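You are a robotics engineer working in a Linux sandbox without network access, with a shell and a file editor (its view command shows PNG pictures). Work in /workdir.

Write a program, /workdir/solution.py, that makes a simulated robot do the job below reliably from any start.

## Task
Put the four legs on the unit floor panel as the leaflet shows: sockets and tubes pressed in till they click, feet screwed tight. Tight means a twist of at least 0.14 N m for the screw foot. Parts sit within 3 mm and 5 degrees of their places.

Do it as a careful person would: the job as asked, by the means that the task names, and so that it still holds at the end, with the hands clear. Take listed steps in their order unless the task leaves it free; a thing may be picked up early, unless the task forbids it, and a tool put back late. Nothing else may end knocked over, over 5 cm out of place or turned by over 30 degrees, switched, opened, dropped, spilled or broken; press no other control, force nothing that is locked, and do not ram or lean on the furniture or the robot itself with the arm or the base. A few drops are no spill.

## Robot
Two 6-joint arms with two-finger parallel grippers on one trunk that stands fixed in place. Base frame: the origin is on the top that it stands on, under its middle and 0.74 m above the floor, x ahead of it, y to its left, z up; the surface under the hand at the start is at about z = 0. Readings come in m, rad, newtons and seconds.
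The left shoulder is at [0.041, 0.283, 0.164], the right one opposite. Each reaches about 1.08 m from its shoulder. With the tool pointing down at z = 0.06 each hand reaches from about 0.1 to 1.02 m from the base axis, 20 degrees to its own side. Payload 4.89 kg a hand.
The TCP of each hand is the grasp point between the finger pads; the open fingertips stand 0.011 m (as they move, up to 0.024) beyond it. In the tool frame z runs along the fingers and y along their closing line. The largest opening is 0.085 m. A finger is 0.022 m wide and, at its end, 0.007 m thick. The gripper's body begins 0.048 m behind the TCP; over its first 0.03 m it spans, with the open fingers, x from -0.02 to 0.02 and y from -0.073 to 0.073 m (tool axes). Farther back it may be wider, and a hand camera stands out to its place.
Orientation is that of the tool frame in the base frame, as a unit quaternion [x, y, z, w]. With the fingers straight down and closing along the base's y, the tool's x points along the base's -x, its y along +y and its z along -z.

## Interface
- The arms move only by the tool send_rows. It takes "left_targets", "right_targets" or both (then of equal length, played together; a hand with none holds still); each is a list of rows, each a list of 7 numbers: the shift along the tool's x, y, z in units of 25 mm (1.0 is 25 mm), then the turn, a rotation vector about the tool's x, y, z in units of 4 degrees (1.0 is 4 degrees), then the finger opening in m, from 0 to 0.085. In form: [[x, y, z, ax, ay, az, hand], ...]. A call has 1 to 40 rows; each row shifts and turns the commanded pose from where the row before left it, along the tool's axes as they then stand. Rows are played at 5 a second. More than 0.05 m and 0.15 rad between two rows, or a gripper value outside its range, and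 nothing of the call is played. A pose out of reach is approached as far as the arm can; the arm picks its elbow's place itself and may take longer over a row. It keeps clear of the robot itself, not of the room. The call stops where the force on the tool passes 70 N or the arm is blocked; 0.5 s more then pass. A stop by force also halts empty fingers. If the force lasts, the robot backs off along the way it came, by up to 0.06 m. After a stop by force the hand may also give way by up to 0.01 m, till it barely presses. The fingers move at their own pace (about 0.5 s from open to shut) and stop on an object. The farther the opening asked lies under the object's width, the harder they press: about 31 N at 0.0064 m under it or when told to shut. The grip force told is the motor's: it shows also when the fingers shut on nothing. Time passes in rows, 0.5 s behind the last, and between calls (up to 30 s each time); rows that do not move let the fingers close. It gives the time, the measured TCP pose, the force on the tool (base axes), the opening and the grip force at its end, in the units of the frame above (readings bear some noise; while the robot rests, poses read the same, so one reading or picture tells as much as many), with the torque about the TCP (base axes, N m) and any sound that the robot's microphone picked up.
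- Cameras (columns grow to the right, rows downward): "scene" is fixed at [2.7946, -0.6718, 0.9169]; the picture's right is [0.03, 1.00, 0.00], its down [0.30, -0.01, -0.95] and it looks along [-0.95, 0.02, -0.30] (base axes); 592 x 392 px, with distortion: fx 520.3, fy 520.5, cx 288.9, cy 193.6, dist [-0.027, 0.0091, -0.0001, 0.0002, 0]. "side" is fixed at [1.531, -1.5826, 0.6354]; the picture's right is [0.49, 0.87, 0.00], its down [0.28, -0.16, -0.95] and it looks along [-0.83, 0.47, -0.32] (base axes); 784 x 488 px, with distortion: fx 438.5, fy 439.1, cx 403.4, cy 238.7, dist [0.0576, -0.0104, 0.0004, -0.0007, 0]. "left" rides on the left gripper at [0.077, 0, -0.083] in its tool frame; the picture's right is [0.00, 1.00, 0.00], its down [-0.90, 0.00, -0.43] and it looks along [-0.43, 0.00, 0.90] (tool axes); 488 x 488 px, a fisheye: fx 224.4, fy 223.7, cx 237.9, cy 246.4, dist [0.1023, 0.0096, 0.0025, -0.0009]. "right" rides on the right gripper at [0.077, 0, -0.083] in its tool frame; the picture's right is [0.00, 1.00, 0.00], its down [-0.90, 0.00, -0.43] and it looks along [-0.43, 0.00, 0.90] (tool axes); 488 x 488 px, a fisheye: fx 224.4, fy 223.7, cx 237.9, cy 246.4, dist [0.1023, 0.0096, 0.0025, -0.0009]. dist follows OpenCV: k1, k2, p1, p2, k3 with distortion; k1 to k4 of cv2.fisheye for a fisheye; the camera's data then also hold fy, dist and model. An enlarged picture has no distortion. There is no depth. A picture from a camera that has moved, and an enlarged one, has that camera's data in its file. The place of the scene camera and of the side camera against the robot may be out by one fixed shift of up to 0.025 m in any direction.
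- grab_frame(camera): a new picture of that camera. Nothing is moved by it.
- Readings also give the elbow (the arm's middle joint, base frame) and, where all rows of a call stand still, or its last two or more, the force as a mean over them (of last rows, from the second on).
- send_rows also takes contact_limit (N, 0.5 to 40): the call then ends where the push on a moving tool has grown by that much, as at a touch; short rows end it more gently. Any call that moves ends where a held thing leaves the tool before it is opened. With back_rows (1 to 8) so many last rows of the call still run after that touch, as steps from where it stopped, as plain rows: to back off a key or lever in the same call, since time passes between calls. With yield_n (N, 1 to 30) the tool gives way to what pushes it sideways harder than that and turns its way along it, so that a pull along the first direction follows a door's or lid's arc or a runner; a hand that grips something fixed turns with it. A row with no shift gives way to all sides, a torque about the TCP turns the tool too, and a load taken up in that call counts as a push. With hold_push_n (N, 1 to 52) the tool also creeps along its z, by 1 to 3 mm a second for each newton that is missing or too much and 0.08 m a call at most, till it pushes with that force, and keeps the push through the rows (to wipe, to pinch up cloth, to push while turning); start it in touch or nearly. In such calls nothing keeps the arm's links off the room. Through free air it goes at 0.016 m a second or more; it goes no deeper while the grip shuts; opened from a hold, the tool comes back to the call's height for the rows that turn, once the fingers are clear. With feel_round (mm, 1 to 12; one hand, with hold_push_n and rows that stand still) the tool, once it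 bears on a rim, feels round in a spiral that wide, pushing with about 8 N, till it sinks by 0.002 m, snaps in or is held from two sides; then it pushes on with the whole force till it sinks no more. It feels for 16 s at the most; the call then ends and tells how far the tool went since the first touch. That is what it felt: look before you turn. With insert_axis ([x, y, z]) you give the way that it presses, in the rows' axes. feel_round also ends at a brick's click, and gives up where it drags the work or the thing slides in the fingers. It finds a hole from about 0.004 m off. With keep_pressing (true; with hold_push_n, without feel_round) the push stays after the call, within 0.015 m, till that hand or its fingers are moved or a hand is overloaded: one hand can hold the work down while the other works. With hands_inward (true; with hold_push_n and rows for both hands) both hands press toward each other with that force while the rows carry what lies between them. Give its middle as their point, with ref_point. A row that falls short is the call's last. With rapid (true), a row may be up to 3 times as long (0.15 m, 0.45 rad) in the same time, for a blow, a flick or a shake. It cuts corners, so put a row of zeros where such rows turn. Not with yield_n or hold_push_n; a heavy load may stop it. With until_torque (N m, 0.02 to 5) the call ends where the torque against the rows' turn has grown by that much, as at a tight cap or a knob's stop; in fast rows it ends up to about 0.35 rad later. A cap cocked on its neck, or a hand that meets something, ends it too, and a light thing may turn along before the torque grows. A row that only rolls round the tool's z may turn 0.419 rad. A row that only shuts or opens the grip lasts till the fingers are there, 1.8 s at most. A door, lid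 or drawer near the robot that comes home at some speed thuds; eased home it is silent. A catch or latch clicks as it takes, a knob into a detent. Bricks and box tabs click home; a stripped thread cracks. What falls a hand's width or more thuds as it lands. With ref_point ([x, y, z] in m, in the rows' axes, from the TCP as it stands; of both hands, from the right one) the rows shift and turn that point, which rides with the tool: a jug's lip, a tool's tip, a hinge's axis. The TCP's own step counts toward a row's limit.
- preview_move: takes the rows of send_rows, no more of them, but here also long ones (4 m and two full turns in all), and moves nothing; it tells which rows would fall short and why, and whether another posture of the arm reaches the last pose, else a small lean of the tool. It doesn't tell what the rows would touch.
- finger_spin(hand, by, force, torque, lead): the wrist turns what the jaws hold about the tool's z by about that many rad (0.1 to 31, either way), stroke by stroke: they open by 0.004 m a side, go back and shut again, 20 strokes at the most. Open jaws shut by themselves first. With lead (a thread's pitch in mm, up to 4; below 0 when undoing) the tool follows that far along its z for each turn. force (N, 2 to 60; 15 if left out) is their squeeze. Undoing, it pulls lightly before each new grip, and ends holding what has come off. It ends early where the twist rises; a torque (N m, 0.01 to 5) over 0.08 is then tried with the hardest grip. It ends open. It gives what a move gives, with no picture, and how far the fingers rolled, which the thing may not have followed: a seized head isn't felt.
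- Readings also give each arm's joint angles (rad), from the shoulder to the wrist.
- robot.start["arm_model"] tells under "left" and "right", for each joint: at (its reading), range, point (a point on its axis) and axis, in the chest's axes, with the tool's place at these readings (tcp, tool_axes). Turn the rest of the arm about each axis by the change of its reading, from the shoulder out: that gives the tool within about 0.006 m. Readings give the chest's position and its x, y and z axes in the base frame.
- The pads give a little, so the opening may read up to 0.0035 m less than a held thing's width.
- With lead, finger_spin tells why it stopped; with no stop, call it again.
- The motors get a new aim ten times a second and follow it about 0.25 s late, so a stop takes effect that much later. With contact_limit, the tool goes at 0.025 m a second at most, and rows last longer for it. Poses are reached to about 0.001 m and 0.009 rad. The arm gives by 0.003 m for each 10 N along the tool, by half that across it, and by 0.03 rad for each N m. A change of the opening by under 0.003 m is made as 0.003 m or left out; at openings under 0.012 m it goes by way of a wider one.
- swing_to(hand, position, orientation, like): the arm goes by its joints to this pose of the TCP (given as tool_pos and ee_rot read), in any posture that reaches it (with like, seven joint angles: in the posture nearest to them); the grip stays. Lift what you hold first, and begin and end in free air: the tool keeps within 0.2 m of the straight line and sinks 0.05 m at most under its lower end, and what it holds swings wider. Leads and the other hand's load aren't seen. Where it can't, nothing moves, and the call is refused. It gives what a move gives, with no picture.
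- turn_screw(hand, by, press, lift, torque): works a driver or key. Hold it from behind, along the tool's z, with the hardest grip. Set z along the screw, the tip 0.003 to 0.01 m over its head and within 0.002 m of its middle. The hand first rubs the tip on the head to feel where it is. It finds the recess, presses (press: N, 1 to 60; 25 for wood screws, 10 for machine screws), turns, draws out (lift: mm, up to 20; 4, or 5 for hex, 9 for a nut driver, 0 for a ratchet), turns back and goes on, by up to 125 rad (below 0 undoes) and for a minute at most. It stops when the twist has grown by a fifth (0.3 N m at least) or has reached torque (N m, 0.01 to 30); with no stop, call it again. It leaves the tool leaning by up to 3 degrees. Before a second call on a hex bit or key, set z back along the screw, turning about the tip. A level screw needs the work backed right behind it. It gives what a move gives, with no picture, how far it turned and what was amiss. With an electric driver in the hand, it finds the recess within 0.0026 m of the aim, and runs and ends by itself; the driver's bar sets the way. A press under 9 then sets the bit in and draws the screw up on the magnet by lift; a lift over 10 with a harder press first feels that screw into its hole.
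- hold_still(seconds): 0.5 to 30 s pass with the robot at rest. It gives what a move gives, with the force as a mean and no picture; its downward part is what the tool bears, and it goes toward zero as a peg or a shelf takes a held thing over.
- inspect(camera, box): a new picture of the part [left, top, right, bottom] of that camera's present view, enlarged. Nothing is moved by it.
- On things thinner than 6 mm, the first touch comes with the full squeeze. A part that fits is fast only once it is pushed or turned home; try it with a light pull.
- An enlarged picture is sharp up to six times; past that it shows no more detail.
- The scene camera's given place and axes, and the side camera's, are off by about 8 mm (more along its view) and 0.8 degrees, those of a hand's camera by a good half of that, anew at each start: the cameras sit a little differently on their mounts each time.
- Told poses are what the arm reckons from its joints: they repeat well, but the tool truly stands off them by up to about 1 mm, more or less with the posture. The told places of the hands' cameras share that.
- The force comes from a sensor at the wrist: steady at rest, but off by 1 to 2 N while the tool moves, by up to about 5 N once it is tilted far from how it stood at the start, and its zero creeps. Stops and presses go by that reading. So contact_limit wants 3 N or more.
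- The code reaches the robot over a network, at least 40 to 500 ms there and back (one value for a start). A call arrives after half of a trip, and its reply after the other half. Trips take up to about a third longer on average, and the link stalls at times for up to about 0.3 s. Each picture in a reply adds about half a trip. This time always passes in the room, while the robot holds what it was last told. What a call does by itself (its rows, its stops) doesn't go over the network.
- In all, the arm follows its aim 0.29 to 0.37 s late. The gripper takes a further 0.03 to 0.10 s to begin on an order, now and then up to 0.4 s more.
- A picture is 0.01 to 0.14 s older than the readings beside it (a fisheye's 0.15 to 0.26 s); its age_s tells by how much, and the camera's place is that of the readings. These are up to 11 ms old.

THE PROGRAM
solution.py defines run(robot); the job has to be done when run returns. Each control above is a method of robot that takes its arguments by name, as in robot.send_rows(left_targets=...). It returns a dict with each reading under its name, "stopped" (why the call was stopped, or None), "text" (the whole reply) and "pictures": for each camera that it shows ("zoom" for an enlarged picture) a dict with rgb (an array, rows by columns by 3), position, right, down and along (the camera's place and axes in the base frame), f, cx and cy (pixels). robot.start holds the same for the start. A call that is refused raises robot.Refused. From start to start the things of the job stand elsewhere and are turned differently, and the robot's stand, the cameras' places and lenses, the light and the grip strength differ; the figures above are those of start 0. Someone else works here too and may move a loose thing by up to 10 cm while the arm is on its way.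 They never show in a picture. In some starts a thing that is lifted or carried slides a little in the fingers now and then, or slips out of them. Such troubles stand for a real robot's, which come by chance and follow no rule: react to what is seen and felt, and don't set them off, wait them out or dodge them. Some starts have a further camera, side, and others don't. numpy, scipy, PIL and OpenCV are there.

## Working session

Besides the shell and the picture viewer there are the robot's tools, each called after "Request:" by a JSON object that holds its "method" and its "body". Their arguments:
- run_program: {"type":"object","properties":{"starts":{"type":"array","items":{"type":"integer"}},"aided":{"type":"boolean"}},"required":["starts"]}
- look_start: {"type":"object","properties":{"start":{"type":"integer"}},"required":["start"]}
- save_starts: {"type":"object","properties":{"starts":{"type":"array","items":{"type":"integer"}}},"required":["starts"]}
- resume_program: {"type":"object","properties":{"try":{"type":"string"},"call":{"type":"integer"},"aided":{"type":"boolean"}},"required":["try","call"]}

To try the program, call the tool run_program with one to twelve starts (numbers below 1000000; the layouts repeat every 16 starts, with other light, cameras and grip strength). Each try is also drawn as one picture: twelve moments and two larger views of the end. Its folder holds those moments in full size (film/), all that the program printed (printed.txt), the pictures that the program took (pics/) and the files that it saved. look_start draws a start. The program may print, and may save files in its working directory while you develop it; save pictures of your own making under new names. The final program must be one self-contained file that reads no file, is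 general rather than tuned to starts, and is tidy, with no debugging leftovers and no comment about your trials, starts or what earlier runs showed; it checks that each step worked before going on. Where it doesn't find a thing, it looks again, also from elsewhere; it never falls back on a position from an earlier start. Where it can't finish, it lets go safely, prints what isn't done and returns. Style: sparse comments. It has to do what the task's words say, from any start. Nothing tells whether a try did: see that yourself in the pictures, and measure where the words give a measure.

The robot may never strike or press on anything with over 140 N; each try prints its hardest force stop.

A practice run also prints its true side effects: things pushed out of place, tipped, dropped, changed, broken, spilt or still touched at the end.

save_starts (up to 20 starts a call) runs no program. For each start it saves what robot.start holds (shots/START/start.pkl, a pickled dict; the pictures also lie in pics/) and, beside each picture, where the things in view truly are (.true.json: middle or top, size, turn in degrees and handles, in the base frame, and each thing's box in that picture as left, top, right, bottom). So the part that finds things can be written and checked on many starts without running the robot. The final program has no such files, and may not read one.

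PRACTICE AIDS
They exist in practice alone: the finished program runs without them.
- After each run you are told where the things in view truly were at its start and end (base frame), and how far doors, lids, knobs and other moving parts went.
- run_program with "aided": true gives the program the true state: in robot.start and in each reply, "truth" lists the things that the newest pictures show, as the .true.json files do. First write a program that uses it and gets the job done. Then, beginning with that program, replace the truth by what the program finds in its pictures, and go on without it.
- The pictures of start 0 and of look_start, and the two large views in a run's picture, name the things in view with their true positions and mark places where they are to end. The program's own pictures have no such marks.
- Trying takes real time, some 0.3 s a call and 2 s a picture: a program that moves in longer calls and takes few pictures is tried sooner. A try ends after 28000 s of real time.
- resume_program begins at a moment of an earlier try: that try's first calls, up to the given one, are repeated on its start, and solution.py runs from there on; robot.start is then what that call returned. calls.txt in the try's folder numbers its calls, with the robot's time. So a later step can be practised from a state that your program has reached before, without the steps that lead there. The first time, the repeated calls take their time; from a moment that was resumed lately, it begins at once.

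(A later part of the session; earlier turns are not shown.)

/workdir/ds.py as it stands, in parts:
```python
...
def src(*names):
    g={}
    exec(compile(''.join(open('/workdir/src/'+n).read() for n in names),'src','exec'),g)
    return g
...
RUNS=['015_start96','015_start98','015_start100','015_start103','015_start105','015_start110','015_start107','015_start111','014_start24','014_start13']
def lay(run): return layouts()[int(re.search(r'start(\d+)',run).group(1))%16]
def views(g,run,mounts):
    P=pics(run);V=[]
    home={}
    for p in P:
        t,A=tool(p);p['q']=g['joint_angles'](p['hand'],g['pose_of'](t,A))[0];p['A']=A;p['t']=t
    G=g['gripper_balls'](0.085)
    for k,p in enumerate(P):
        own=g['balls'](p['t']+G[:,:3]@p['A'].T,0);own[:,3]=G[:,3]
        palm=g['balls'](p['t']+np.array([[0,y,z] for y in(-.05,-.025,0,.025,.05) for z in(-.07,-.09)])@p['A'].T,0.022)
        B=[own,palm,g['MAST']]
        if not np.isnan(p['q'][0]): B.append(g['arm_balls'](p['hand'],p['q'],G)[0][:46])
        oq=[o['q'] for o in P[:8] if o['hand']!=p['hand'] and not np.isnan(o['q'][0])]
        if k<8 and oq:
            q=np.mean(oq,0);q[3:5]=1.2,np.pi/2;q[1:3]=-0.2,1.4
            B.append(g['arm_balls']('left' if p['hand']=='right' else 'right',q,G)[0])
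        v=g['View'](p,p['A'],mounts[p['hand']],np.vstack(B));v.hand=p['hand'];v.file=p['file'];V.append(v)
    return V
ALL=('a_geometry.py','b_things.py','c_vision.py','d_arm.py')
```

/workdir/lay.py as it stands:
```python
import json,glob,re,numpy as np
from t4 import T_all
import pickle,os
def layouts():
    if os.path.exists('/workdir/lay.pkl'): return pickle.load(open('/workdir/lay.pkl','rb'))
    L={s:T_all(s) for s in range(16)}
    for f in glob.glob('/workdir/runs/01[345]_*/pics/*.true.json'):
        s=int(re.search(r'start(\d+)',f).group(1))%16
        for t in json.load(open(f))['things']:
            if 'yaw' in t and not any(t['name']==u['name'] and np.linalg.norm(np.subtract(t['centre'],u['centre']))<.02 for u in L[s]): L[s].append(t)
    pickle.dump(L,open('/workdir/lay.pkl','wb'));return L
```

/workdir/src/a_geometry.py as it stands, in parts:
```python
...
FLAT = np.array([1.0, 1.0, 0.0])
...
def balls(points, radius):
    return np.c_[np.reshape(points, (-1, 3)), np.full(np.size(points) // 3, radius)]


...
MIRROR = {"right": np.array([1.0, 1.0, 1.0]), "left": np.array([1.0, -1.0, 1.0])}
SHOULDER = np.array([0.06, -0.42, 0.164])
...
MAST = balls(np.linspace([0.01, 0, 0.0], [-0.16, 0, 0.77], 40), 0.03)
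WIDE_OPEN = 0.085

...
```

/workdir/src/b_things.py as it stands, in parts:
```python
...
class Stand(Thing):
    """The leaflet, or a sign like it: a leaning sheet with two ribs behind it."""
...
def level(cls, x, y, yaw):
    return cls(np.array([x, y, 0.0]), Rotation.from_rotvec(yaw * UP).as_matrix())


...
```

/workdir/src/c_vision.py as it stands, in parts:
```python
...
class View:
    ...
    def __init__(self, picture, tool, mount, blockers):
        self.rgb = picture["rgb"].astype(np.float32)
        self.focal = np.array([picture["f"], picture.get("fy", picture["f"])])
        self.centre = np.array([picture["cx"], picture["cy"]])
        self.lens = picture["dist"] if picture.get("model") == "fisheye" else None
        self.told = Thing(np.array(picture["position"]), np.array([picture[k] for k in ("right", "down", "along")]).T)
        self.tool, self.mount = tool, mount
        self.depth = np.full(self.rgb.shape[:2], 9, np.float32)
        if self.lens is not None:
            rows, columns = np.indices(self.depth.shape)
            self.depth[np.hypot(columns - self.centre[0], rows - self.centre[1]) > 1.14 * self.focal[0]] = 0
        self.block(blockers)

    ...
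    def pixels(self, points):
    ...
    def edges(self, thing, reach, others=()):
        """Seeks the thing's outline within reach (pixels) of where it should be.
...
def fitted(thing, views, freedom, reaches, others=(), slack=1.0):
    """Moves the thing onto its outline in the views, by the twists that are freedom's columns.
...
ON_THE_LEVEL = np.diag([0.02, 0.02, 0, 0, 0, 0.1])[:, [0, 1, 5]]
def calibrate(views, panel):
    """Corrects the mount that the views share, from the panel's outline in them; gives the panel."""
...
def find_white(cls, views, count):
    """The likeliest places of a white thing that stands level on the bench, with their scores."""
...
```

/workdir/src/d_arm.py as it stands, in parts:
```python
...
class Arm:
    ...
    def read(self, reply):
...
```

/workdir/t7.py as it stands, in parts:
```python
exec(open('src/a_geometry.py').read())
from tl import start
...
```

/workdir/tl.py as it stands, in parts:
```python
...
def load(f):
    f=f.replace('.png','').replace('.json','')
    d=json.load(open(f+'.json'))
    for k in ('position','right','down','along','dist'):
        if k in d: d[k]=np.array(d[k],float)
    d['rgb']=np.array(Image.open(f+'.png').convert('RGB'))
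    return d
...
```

View /workdir/v/m1.jpg

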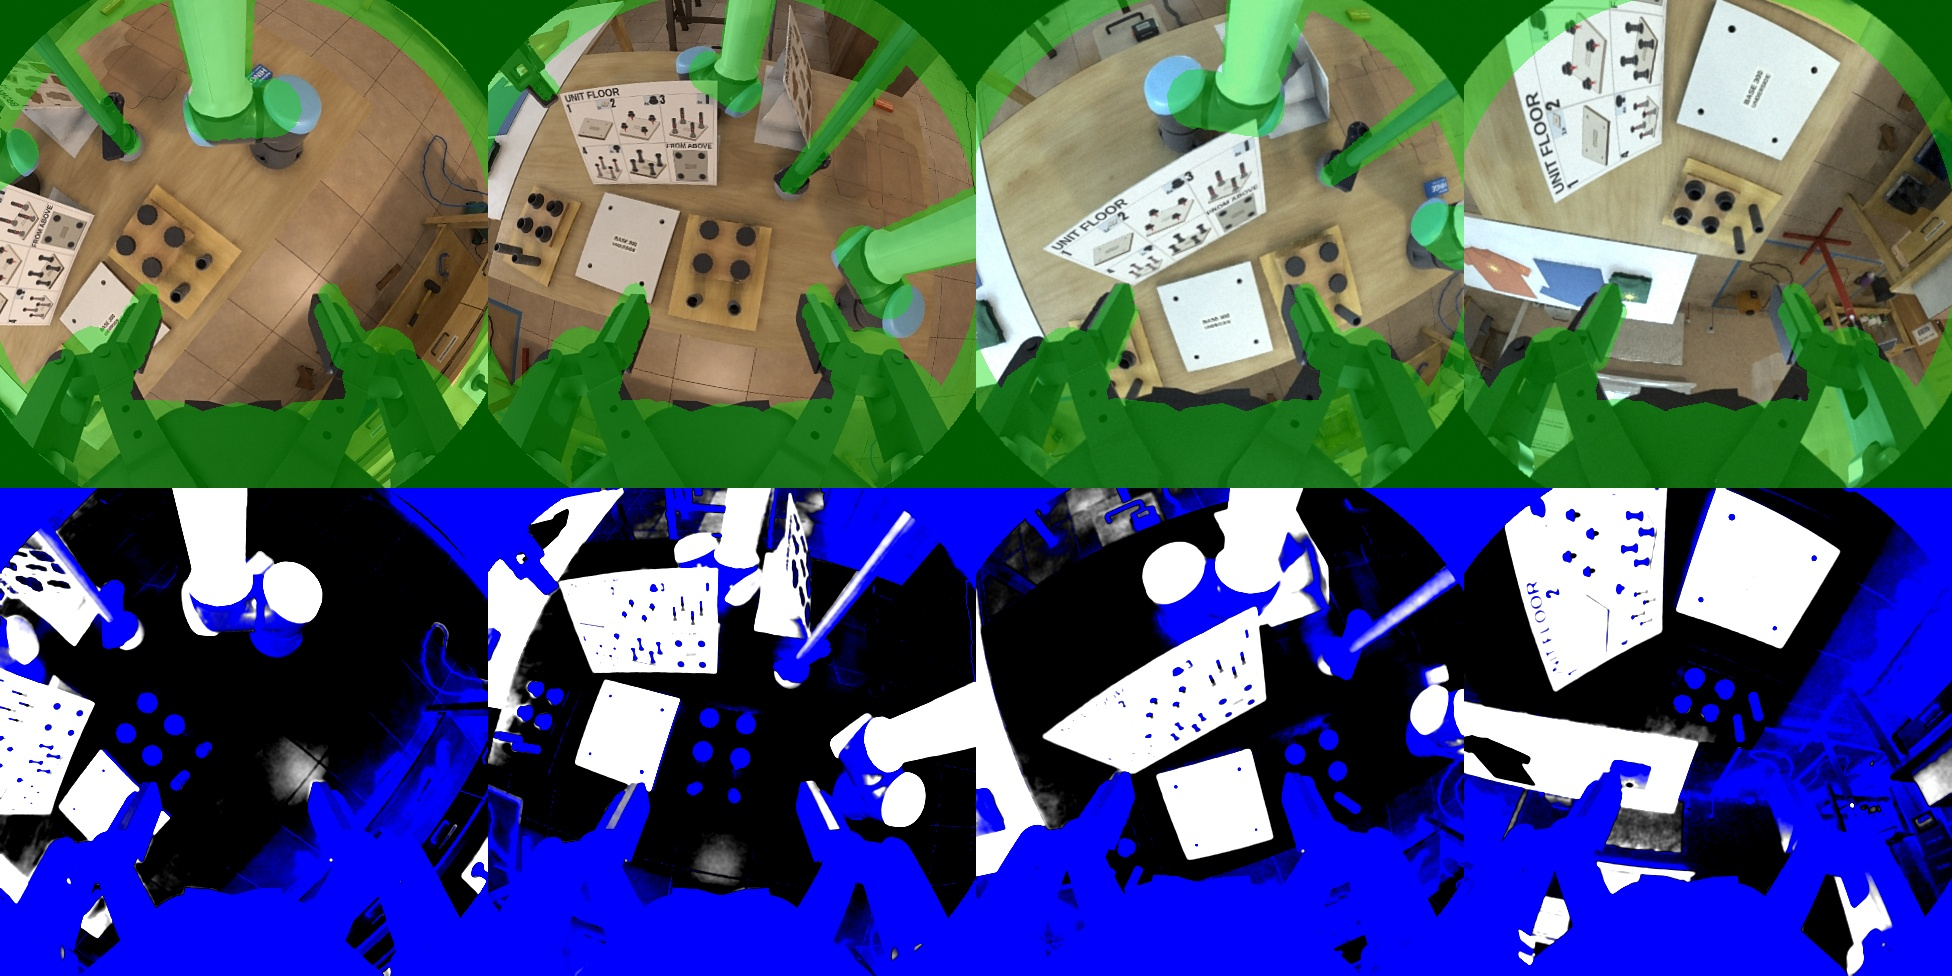

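```bash
cd /workdir && python3 - <<'EOF'
import re
s=open('src/a_geometry.py').read()
s=s.replace("WIDE_OPEN = 0.085","PEDESTAL = {hand: balls(np.linspace(SHOULDER * FLAT, SHOULDER, 6) * m, 0.068) for hand, m in MIRROR.items()}\nWIDE_OPEN = 0.085")
open('src/a_geometry.py','w').write(s)
s=open('src/c_vision.py').read()
s=s.replace("> 1.14 * self.focal[0]] = 0","> 1.2 * self.focal[0]] = 0\n            self.depth[rows > self.centre[1] + 0.53 * self.focal[1]] = 0")
open('src/c_vision.py','w').write(s)
s=open('ds.py').read()
s=s.replace("own[:,3]=G[:,3]","own[:,3]=G[:,3]+0.003").replace("B=[own,palm,g['MAST']]","B=[own,g['MAST'],*g['PEDESTAL'].values()]")
open('ds.py','w').write(s)
EOF
cat > tv2.py <<'EOF'
from ds import *
import cv2,time
g=src(*ALL);globals().update({k:v for k,v in g.items() if k[0]!='_'})
def yw(t): return np.degrees(np.arctan2(t.axes[1,0],t.axes[0,0]))
for run in RUNS:
    V=views(g,run,{h:np.zeros(6) for h in('left','right')})[:8]
    L=lay(run);t=time.time()
    print(run,len(V))
    for u in L:
        if u['name'] in('unit floor panel','unit floor leaflet') or 'spares' in u['name']: print('   true',u['name'],u['centre'][:2],u['yaw'],u['size'])
    for cls,n in((Panel,3),(Stand,4)):
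        for th,sc in find_white(cls,V,n):
            f,sh=fitted(th,V,ON_THE_LEVEL,(10,6,4),slack=3)
            print('  ',cls.__name__,th.origin[:2].round(3),round(yw(th)),round(float(sc),2),'->',f.origin[:2].round(3),round(yw(f),1),round(sh,2))
    print('   t',round(time.time()-t,1))
EOF
python3 tv2.py
```

```text
015_start96 8
   true unit floor panel [0.522, -0.13] 129.0 [0.264, 0.282, 0.018]
   true unit floor leaflet [0.298, -0.334] 142.0 [0.42, 0.193, 0.265]
   Panel [ 0.525 -0.135] -48 0.7 -> [ 0.519 -0.134] -50.7 0.73
   Panel [-0.175 -0.195] 138 0.37 -> [-0.187 -0.204] 136.3 0.32
   Panel [ 0.21  -0.295] 45 0.32 -> [ 0.213 -0.3  ] 45.1 0.35
   Stand [ 0.3  -0.35] 141 0.75 -> [ 0.3   -0.339] 141.6 0.67
   Stand [ 0.38  -0.125] -9 0.44 -> [ 0.396 -0.131] -8.1 0.28
   Stand [ 0.15 -0.32] 75 0.41 -> [ 0.14  -0.323] 73.9 0.2
   Stand [ 0.345 -0.495] 54 0.4 -> [ 0.347 -0.493] 56.2 0.26
   t 3.4
015_start98 8
   true unit floor panel [0.502, -0.163] 147.0 [0.264, 0.282, 0.018]
   true unit floor leaflet [0.332, -0.453] 133.0 [0.42, 0.193, 0.265]
   Panel [ 0.505 -0.17 ] -33 0.67 -> [ 0.503 -0.17 ] -32.8 0.69
   Panel [-0.075  0.455] 45 0.34 -> [-0.047  0.444] 52.9 0.3
   Panel [ 0.25  -0.415] 39 0.33 -> [ 0.253 -0.424] 42.5 0.46
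   Stand [ 0.32 -0.46] 135 0.62 -> [ 0.327 -0.463] 134.7 0.7
   Stand [ 0.395 -0.195] 12 0.4 -> [ 0.399 -0.2  ] 11.9 0.23
   Stand [ 0.205 -0.36 ] 81 0.39 -> [ 0.195 -0.396] 83.6 0.23
   Stand [ 0.695 -0.725] 42 0.38 -> [ 0.684 -0.69 ] 45.1 0.39
   t 3.2
015_start100 8
   true unit floor panel [0.55, -0.032] 133.0 [0.264, 0.282, 0.018]
   true unit floor leaflet [0.297, -0.318] 120.0 [0.42, 0.193, 0.265]
   Panel [ 0.55  -0.035] -48 0.74 -> [ 0.551 -0.036] -47.2 0.72
   Panel [ 0.225 -0.265] -60 0.36 -> [ 0.218 -0.275] -59.5 0.44
   Panel [-0.155 -0.18 ] 135 0.34 -> [-0.151 -0.173] 136.2 0.28
   Stand [ 0.29  -0.335] 120 0.77 -> [ 0.29  -0.322] 121.6 0.77
   Stand [0.48  0.005] 96 0.42 -> [0.472 0.008] 98.6 0.18
   Stand [ 0.72  -0.735] -39 0.4 -> [ 0.727 -0.705] -30.5 0.15
   Stand [ 0.295 -0.485] -144 0.4 -> [ 0.28  -0.496] -143.7 0.29
   t 3.3
015_start103 8
   true unit floor panel [0.559, -0.057] 139.0 [0.264, 0.282, 0.018]
   true unit floor leaflet [0.289, -0.32] 126.0 [0.42, 0.193, 0.265]
   Panel [ 0.555 -0.06 ] 138 0.79 -> [ 0.555 -0.059] 138.8 1.0
   Panel [ 0.215 -0.275] 39 0.35 -> [ 0.215 -0.281] 35.4 0.42
   Panel [ 0.365 -0.455] -138 0.3 -> [ 0.345 -0.462] -144.8 0.36
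   Stand [ 0.285 -0.335] 123 0.7 -> [ 0.284 -0.322] 125.6 0.85
   Stand [ 0.48  -0.025] 96 0.44 -> [ 0.476 -0.032] 95.0 0.16
   Stand [ 0.6  -0.78] 9 0.4 -> [ 0.592 -0.763] 16.5 0.32
   Stand [ 0.17  -0.235] 81 0.39 -> [ 0.17  -0.238] 78.1 0.19
   t 3.2
015_start105 8
   true unit floor panel [0.521, 0.14] 140.0 [0.264, 0.282, 0.018]
   true unit floor leaflet [0.29, -0.118] 152.0 [0.42, 0.193, 0.265]
   Panel [0.52 0.14] 141 0.81 -> [0.52  0.138] 139.8 1.0
   Panel [ 0.915 -0.44 ] -48 0.41 -> [ 0.918 -0.447] -45.2 0.42
   Panel [ 0.195 -0.105] 150 0.34 -> [ 0.192 -0.11 ] 149.0 0.38
   Stand [ 0.29 -0.14] 150 0.74 -> [ 0.285 -0.119] 153.1 0.8
   Stand [ 0.715 -0.7  ] 42 0.5 -> [ 0.706 -0.698] 45.0 0.32
   Stand [-0.22  -0.005] -132 0.46 -> [-0.209  0.001] -135.6 0.65
   Stand [0.545 0.165] -81 0.43 -> [0.545 0.182] -79.1 0.18
   t 3.1
015_start110 8
   true unit floor panel [0.55, -0.099] 126.0 [0.264, 0.282, 0.018]
   true unit floor leaflet [0.286, -0.357] 121.0 [0.42, 0.193, 0.265]
   Panel [ 0.55  -0.105] 126 0.66 -> [ 0.549 -0.103] 125.7 0.93
   Panel [ 0.22 -0.31] -57 0.35 -> [ 0.21  -0.311] -59.3 0.45
   Panel [-0.16 -0.21] 123 0.34 -> [-0.163 -0.215] 124.7 0.3
   Stand [ 0.285 -0.365] 120 0.72 -> [ 0.283 -0.359] 120.6 0.77
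   Stand [ 0.58 -0.01] 6 0.43 -> [ 0.583 -0.006] 6.1 0.16
   Stand [ 0.16 -0.28] 66 0.43 -> [ 0.151 -0.282] 65.8 0.24
   Stand [ 0.895 -0.595] -84 0.41 -> [ 0.883 -0.599] -84.7 0.32
   t 3.1
015_start107 8
   true unit floor panel [0.759, -0.231] 81.0 [0.264, 0.282, 0.018]
   true unit floor leaflet [0.402, -0.28] 100.0 [0.42, 0.193, 0.265]
   Panel [ 0.76 -0.23] -99 0.71 -> [ 0.759 -0.228] -99.2 0.94
   Panel [ 0.355 -0.215] 12 0.31 -> [ 0.348 -0.211] 11.5 0.32
   Panel [ 0.375 -0.365] -171 0.3 -> [ 0.375 -0.356] -170.0 0.28
   Stand [0.15  0.155] 180 0.57 -> [0.146 0.166] -179.2 0.8
   Stand [ 0.375 -0.275] 96 0.43 -> [ 0.378 -0.282] 96.6 0.5
   Stand [ 0.655 -0.245] 120 0.41 -> [ 0.664 -0.243] 120.8 0.24
   Stand [ 0.28 -0.77] -33 0.39 -> [ 0.249 -0.753] -7.4 0.48
   t 3.2
015_start111 8
   true unit floor panel [0.532, 0.145] 140.0 [0.264, 0.282, 0.018]
   true unit floor leaflet [0.351, -0.135] 153.0 [0.42, 0.193, 0.265]
   Panel [0.53 0.15] 138 0.72 -> [0.532 0.149] 139.8 0.95
   Panel [ 0.275 -0.125] 63 0.37 -> [ 0.279 -0.121] 62.2 0.39
   Panel [ 0.42 -0.2 ] 63 0.31 -> [ 0.416 -0.195] 60.8 0.34
   Stand [ 0.335 -0.135] 153 0.52 -> [ 0.349 -0.139] 153.5 0.65
   Stand [-0.215  0.   ] 63 0.45 -> [-0.212  0.001] 61.8 0.46
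   Stand [ 0.73  -0.715] -138 0.44 -> [ 0.721 -0.678] -116.5 0.39
   Stand [ 0.585 -0.635] 99 0.38 -> [ 0.59  -0.608] 104.4 0.19
   t 3.1
014_start24 8
   true unit floor panel [0.543, -0.056] 134.0 [0.264, 0.282, 0.018]
   true unit floor leaflet [0.254, -0.283] 140.0 [0.42, 0.193, 0.265]
   Panel [ 0.545 -0.055] 135 0.7 -> [ 0.544 -0.055] 133.9 0.97
   Panel [-0.155 -0.185] 135 0.38 -> [-0.153 -0.174] 139.8 0.23
   Panel [ 0.185 -0.26 ] -129 0.26 -> [ 0.188 -0.256] -129.6 0.37
   Stand [ 0.24  -0.285] 141 0.51 -> [ 0.247 -0.291] 140.6 0.7
   Stand [ 0.805 -0.685] -69 0.46 -> [ 0.806 -0.678] -62.2 0.17
   Stand [ 0.08 -0.27] 72 0.39 -> [ 0.087 -0.264] 73.2 0.22
   Stand [ 0.46  -0.005] 102 0.39 -> [ 0.455 -0.009] 101.0 0.26
   t 3.2
014_start13 8
   true unit floor panel [0.513, 0.179] 134.0 [0.264, 0.282, 0.018]
   true unit floor leaflet [0.302, -0.075] 140.0 [0.42, 0.193, 0.265]
   Panel [0.51  0.185] 132 0.65 -> [0.51  0.184] 134.0 0.83
   Panel [ 0.235 -0.05 ] 51 0.31 -> [ 0.23  -0.049] 50.7 0.39
   Panel [ 0.355 -0.15 ] 51 0.27 -> [ 0.339 -0.139] 49.6 0.4
   Stand [ 0.3  -0.08] 138 0.46 -> [ 0.297 -0.082] 140.4 0.73
   Stand [ 0.725 -0.67 ] -138 0.45 -> [ 0.726 -0.699] -134.6 0.17
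   Stand [-0.205  0.085] 66 0.44 -> [-0.2    0.078] 65.8 0.31
   Stand [ 0.86  -0.365] -141 0.42 -> [ 0.87 -0.39] -135.3 0.49
   t 3.3
```

```bash
cd /workdir && cat >> ds.py <<'EOF'
def draw(v,things,reach=4,k=1,others=()):
    import cv2
    a=v.rgb.copy();a[v.depth<2]=a[v.depth<2]*0.8+[0,30,0]
    a=cv2.resize(a.clip(0,255).astype(np.uint8),None,fx=k,fy=k,interpolation=cv2.INTER_CUBIC)
    for th in things:
        P,N,m=v.edges(th,reach,others)
        for p,mm in zip((v.pixels(P)+.5)*k-.5,m):
            col=(255,0,0) if np.isnan(mm) else (0,255,0) if abs(mm)<1 else (255,255,0) if mm>0 else (0,200,255)
            cv2.circle(a,tuple(np.round(p*8).astype(int)),8,col,-1,cv2.LINE_AA,3)
    return a
def save(ims,cols,f='v/m1.jpg'):
    import cv2
    ims=list(ims)
    while len(ims)%cols: ims.append(ims[0]*0)
    cv2.imwrite(f,np.vstack([np.hstack(ims[i:i+cols]) for i in range(0,len(ims),cols)])[...,::-1],[cv2.IMWRITE_JPEG_QUALITY,90])
EOF
cat > tv3.py <<'EOF'
from ds import *
g=src(*ALL);globals().update({k:v for k,v in g.items() if k[0]!='_'})
run='015_start107'
V=views(g,run,{h:np.zeros(6) for h in('left','right')})[:8]
save([draw(v,[level(Stand,0.402,-0.28,np.radians(100)),level(Stand,0.146,0.166,np.pi)],6) for v in V],4)
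EOF
python3 tv3.py
```

```text
(no output)
```

View /workdir/v/m1.jpg

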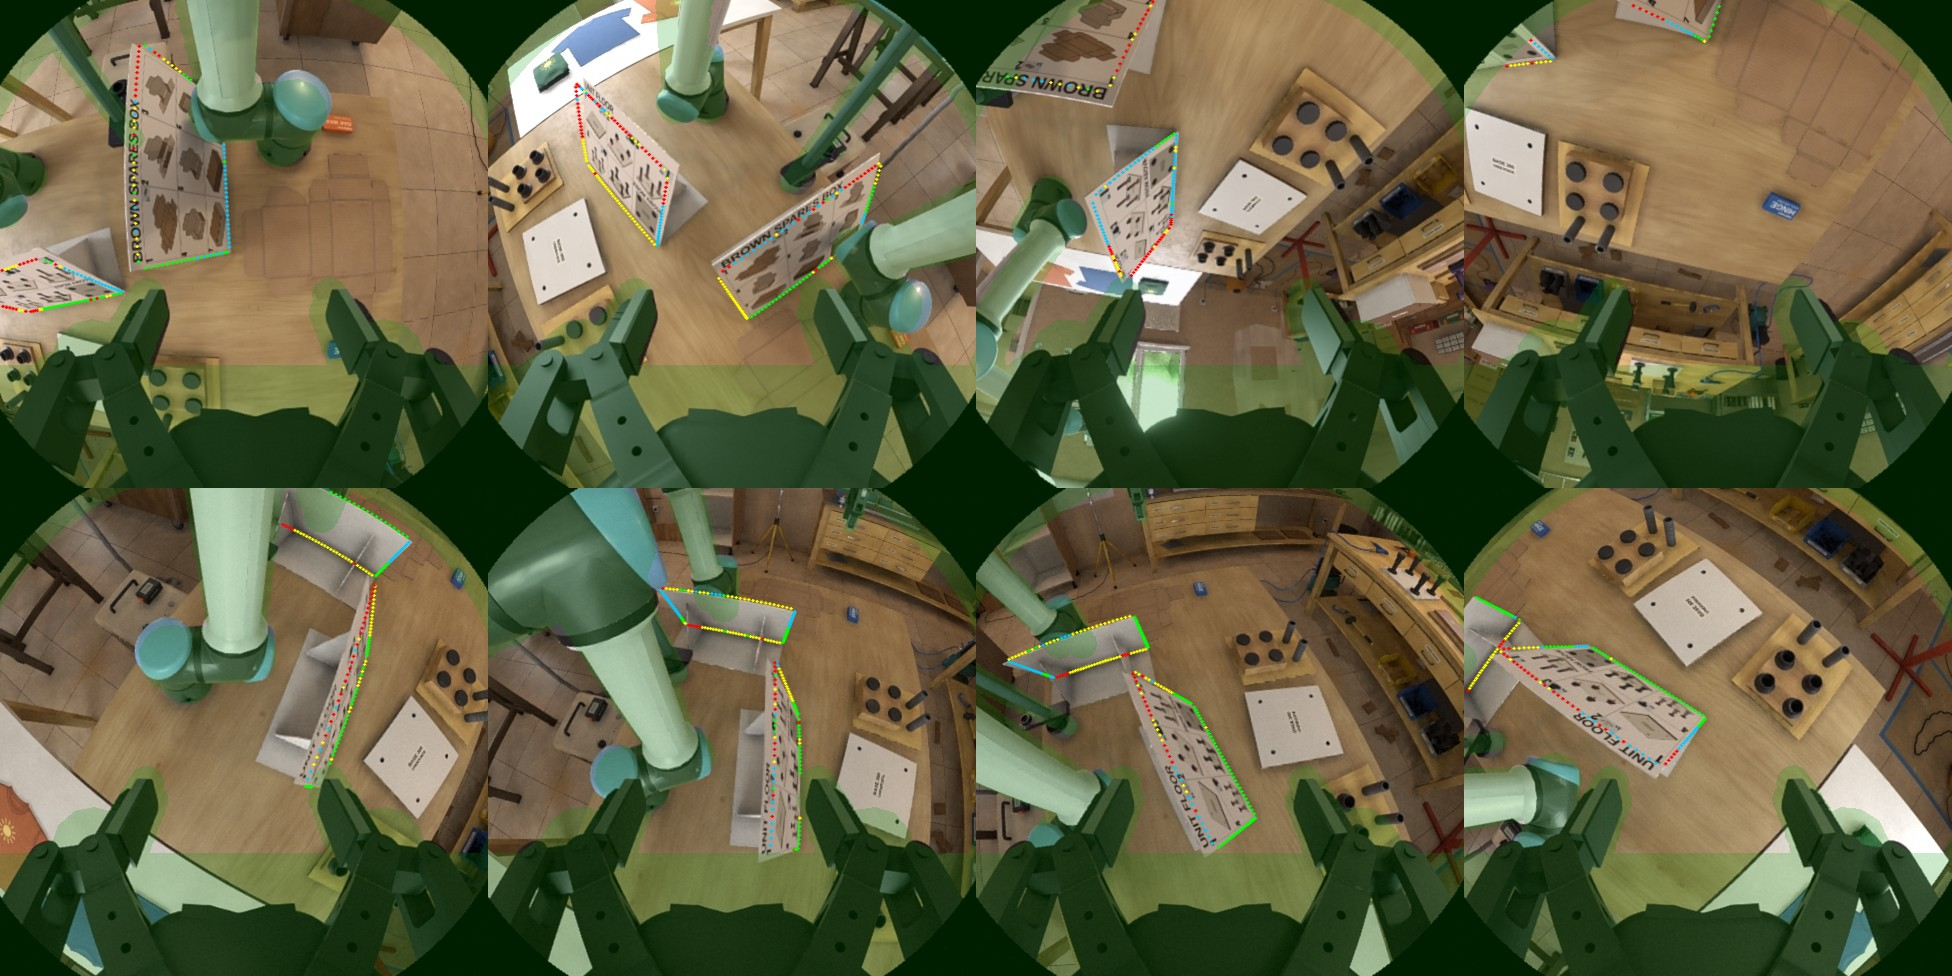

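```bash
cd /workdir && cat > tv4.py <<'EOF'
from ds import *
import pickle
g=src(*ALL);globals().update({k:v for k,v in g.items() if k[0]!='_'})
def yw(t): return np.degrees(np.arctan2(t.axes[1,0],t.axes[0,0]))
np.set_printoptions(suppress=True,precision=2,linewidth=200)
M={}
for run in RUNS[:6]:
    mounts={h:np.zeros(6) for h in('left','right')}
    V=views(g,run,mounts);L=lay(run)
    u=[u for u in L if u['name']=='unit floor panel'][0]
    p0=fitted(next(find_white(Panel,V[:8],1))[0],V[:8],ON_THE_LEVEL,(10,6,4),slack=3)[0]
    print(run,u['centre'],u['yaw'])
    for h in mounts:
        W=[v for v in V[8:] if v.hand==h]
        for name,sub in(('4low',W[:4]),('3hi+2',W[4:]+W[1:3]),('all',W),('all+far',W+[v for v in V[:8] if v.hand==h])):
            mounts[h][:]=0
            p=calibrate(sub,p0)
            each=[fitted(p,[v],ON_THE_LEVEL,(3,2)) for v in W]
            d=np.array([e[0].origin[:2]-p.origin[:2] for e in each])*1000
            print('  ',h,name.ljust(8),mounts[h][:3]*1000,mounts[h][3:]*1000,'panel',(p.origin[:2]-u['centre'][:2])*1000,round(yw(p)%180,2),'spread',np.abs(d).max().round(2),'share',np.min([e[1] for e in each]).round(2))
    M[run]=mounts
pickle.dump(M,open('mounts.pkl','wb'))
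EOF
python3 tv4.py
```

```text
015_start96 [0.522, -0.13, 0.009] 129.0
   left 4low     [ 5.3   2.05 -3.86] [-3.78  9.7  -0.01] panel [ 0.47 -0.82] 129.5 spread 0.72 share 0.97
   left 3hi+2    [ 5.2   1.63 -3.98] [-5.58  9.55  0.29] panel [ 0.58 -1.  ] 129.47 spread 0.51 share 0.97
   left all      [ 5.61  1.64 -3.89] [-5.62  8.75  0.93] panel [ 0.52 -0.96] 129.43 spread 0.43 share 0.97
   left all+far  [ 5.46  1.74 -3.89] [-5.38  9.11  1.37] panel [ 0.6  -0.86] 129.4 spread 0.45 share 0.97
   right 4low     [ 1.56  4.56 -3.8 ] [ 5.17 -5.48 -0.95] panel [-1.59 -1.18] 129.52 spread 0.59 share 0.99
   right 3hi+2    [ 2.    4.21 -3.77] [ 3.97 -7.04  0.2 ] panel [-1.46 -1.26] 129.45 spread 0.52 share 0.99
   right all      [ 1.95  4.55 -3.72] [ 4.68 -6.83  0.67] panel [-1.58 -1.28] 129.43 spread 0.34 share 0.99
   right all+far  [ 1.94  4.2  -3.77] [ 3.82 -6.81 -0.03] panel [-1.58 -1.29] 129.46 spread 0.34 share 0.99
015_start98 [0.502, -0.163, 0.009] 147.0
   left 4low     [-3.87 -0.26  2.5 ] [-1.26 -4.68 -0.29] panel [-1.1  -0.31] 146.5 spread 0.71 share 0.99
   left 3hi+2    [-2.67 -0.11  2.76] [-1.11 -8.26  0.62] panel [-1.13 -0.06] 146.44 spread 0.47 share 0.99
   left all      [-3.19 -0.22  2.75] [-1.35 -7.09  0.88] panel [-1.08 -0.17] 146.43 spread 0.35 share 0.99
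   left all+far  [-3.17 -0.78  2.8 ] [-1.23 -7.25 -7.13] panel [-1.01 -0.03] 146.9 spread 0.45 share 0.99
   right 4low     [ 1.89  4.64 12.32] [-2.95  1.78 -0.14] panel [-0.54 -1.59] 147.25 spread 0.58 share 0.99
   right 3hi+2    [ 2.3   4.82 12.32] [-3.19  0.6  -1.14] panel [-0.59 -1.25] 147.31 spread 0.86 share 0.99
   right all      [ 2.13  4.11 12.37] [-4.7   0.97 -1.1 ] panel [-0.54 -1.47] 147.3 spread 0.55 share 0.99
   right all+far  [ 2.11  4.94 12.33] [-4.06  0.92  6.79] panel [-0.53 -1.42] 146.85 spread 0.62 share 0.99
015_start100 [0.55, -0.032, 0.009] 133.0
   left 4low     [-3.88 -0.79 -8.14] [-2.29 -4.95  0.93] panel [-0.78  0.73] 133.1 spread 0.56 share 0.99
   left 3hi+2    [-3.47 -1.35 -8.16] [-4.43 -5.84  1.37] panel [-0.87  0.76] 133.06 spread 0.21 share 0.99
   left all      [-3.81 -1.36 -8.16] [-4.28 -5.13  0.9 ] panel [-0.82  0.69] 133.09 spread 0.28 share 0.99
   left all+far  [-3.5  -1.63 -8.06] [-4.38 -6.11 -2.45] panel [-0.83  0.73] 133.28 spread 0.29 share 0.99
   right 4low     [2.37 1.6  2.7 ] [-5.67  1.22 -0.31] panel [-1.31 -1.26] 132.73 spread 0.48 share 1.0
   right 3hi+2    [2.68 1.68 2.67] [-6.15  0.25  0.53] panel [-1.41 -1.13] 132.67 spread 0.43 share 1.0
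   right all      [2.57 1.37 2.73] [-6.6   0.51 -0.13] panel [-1.39 -1.25] 132.71 spread 0.24 share 1.0
   right all+far  [2.51 0.39 2.65] [ -7.11   0.74 -10.27] panel [-1.4 -1.2] 133.29 spread 0.23 share 1.0
015_start103 [0.559, -0.057, 0.009] 139.0
   left 4low     [-0.44  1.2  -3.69] [-4.55 -6.2  -0.42] panel [-0.69 -0.5 ] 139.1 spread 0.77 share 0.97
   left 3hi+2    [ 0.88  0.54 -3.54] [-7.08 -9.64  0.81] panel [-1.06 -0.41] 139.02 spread 0.75 share 0.99
   left all      [ 0.1   0.98 -3.54] [-6.29 -8.06  2.8 ] panel [-0.87 -0.52] 138.9 spread 0.48 share 1.0
   left all+far  [-0.03  1.59 -3.67] [-5.32 -7.62  6.25] panel [-0.97 -0.51] 138.71 spread 0.45 share 1.0
   right 4low     [0.61 2.87 0.7 ] [-0.24 -3.08 -0.56] panel [-1.72 -0.1 ] 138.83 spread 0.66 share 0.99
   right 3hi+2    [1.47 3.71 0.78] [ 0.77 -5.97  1.69] panel [-1.85  0.09] 138.71 spread 0.79 share 0.99
   right all      [1.25 2.69 0.89] [-0.99 -5.41 -0.51] panel [-1.82 -0.12] 138.83 spread 0.52 share 0.99
   right all+far  [1.23 2.7  0.8 ] [-1.47 -5.35  1.44] panel [-1.88 -0.1 ] 138.71 spread 0.59 share 0.98
015_start105 [0.521, 0.14, 0.009] 140.0
   left 4low     [ 1.23 -3.18  1.14] [0.55 0.82 1.17] panel [-1.2  -2.83] 139.34 spread 0.47 share 0.99
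   left 3hi+2    [ 2.34 -3.01  1.3 ] [ 0.71 -2.18  0.21] panel [-1.37 -2.63] 139.38 spread 0.55 share 0.99
   left all      [ 1.66 -3.44  1.23] [ 0.01 -0.68 -0.44] panel [-1.27 -2.8 ] 139.42 spread 0.32 share 0.99
   left all+far  [ 1.46 -4.45  1.2 ] [-1.11 -0.19 -8.48] panel [-1.31 -2.81] 139.87 spread 0.35 share 0.99
   right 4low     [ 4.54 -0.53 -0.26] [-4.47 -3.27  0.86] panel [-0.32 -0.74] 139.63 spread 0.55 share 1.0
   right 3hi+2    [ 4.79 -0.97 -0.21] [-5.75 -4.26 -0.68] panel [-0.31 -0.65] 139.71 spread 0.38 share 1.0
   right all      [ 4.78 -0.97 -0.17] [-5.78 -4.15 -0.17] panel [-0.36 -0.76] 139.68 spread 0.35 share 1.0
   right all+far  [ 4.85 -1.58 -0.16] [-6.59 -4.38 -4.46] panel [-0.37 -0.76] 139.92 spread 0.35 share 0.99
015_start110 [0.55, -0.099, 0.009] 126.0
   left 4low     [-2.75  0.37  2.09] [-1.69  5.84  0.09] panel [ 0.09 -2.09] 125.56 spread 0.59 share 0.98
   left 3hi+2    [-2.78  0.07  2.03] [-3.25  5.92  0.07] panel [ 0.19 -2.14] 125.56 spread 0.34 share 0.98
   left all      [-2.68 -0.22  1.98] [-3.86  5.74  0.12] panel [ 0.15 -2.17] 125.55 spread 0.26 share 0.98
   left all+far  [-2.48 -1.05  2.13] [-5.18  5.02 -4.79] panel [ 0.18 -2.14] 125.82 spread 0.36 share 0.98
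   right 4low     [-0.43 -0.34 -5.45] [-4.43 -4.17  0.16] panel [ 0.72 -0.68] 126.51 spread 0.68 share 0.99
   right 3hi+2    [-0.61 -0.8  -5.52] [-6.42 -4.14  1.89] panel [ 0.93 -0.67] 126.42 spread 0.5 share 0.99
   right all      [-0.16 -0.57 -5.39] [-5.92 -5.11  2.26] panel [ 0.79 -0.73] 126.39 spread 0.35 share 0.99
   right all+far  [-0.43 -0.09 -5.5 ] [-7.06 -4.3  13.18] panel [ 0.86 -0.71] 125.77 spread 0.34 share 0.99
```

```bash
cd /workdir && cat > tv5.py <<'EOF'
from ds import *
import pickle
from scipy.optimize import minimize
g=src(*ALL);globals().update({k:v for k,v in g.items() if k[0]!='_'})
np.set_printoptions(suppress=True,precision=4,linewidth=200)
M=pickle.load(open('mounts.pkl','rb'))
D=[]
for run in RUNS[:6]:
    V=views(g,run,M[run]);u=[u for u in lay(run) if u['name']=='unit floor leaflet'][0]
    D.append((V,level(Stand,*u['centre'][:2],np.radians(u['yaw']))))
def setp(p): Stand.corners=np.array([[p[0],p[1],p[2]],[p[0],p[3],p[4]],[-p[0],p[3],p[4]],[-p[0],p[1],p[2]]])
def cost(p,r):
    setp(p);m=np.concatenate([v.edges(s,r)[2] for V,s in D for v in V])
    return np.mean(np.where(np.isnan(m),1,np.minimum(np.abs(m)/(r*.7),1)))
p=np.array([0.21,-0.0965,0,0.055,0.26])
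for r in(8,4):
    res=minimize(cost,p,args=(r,),method='Nelder-Mead',options=dict(initial_simplex=np.vstack([p,p+np.eye(5)*r*.001]),maxfev=120));p=res.x;print(p,res.fun)
setp(p)
ims=[draw(D[a][0][b],[D[a][1]],4) for a,b in((0,1),(0,4),(1,7),(1,4),(2,12),(4,2),(4,4),(4,5))]
save(ims,4)
EOF
python3 tv5.py
```

```text
[ 0.211  -0.0962  0.0046  0.056   0.2645] 0.0842438267868029
[ 0.2109 -0.0961  0.0045  0.0558  0.2652] 0.1497717982566052
```

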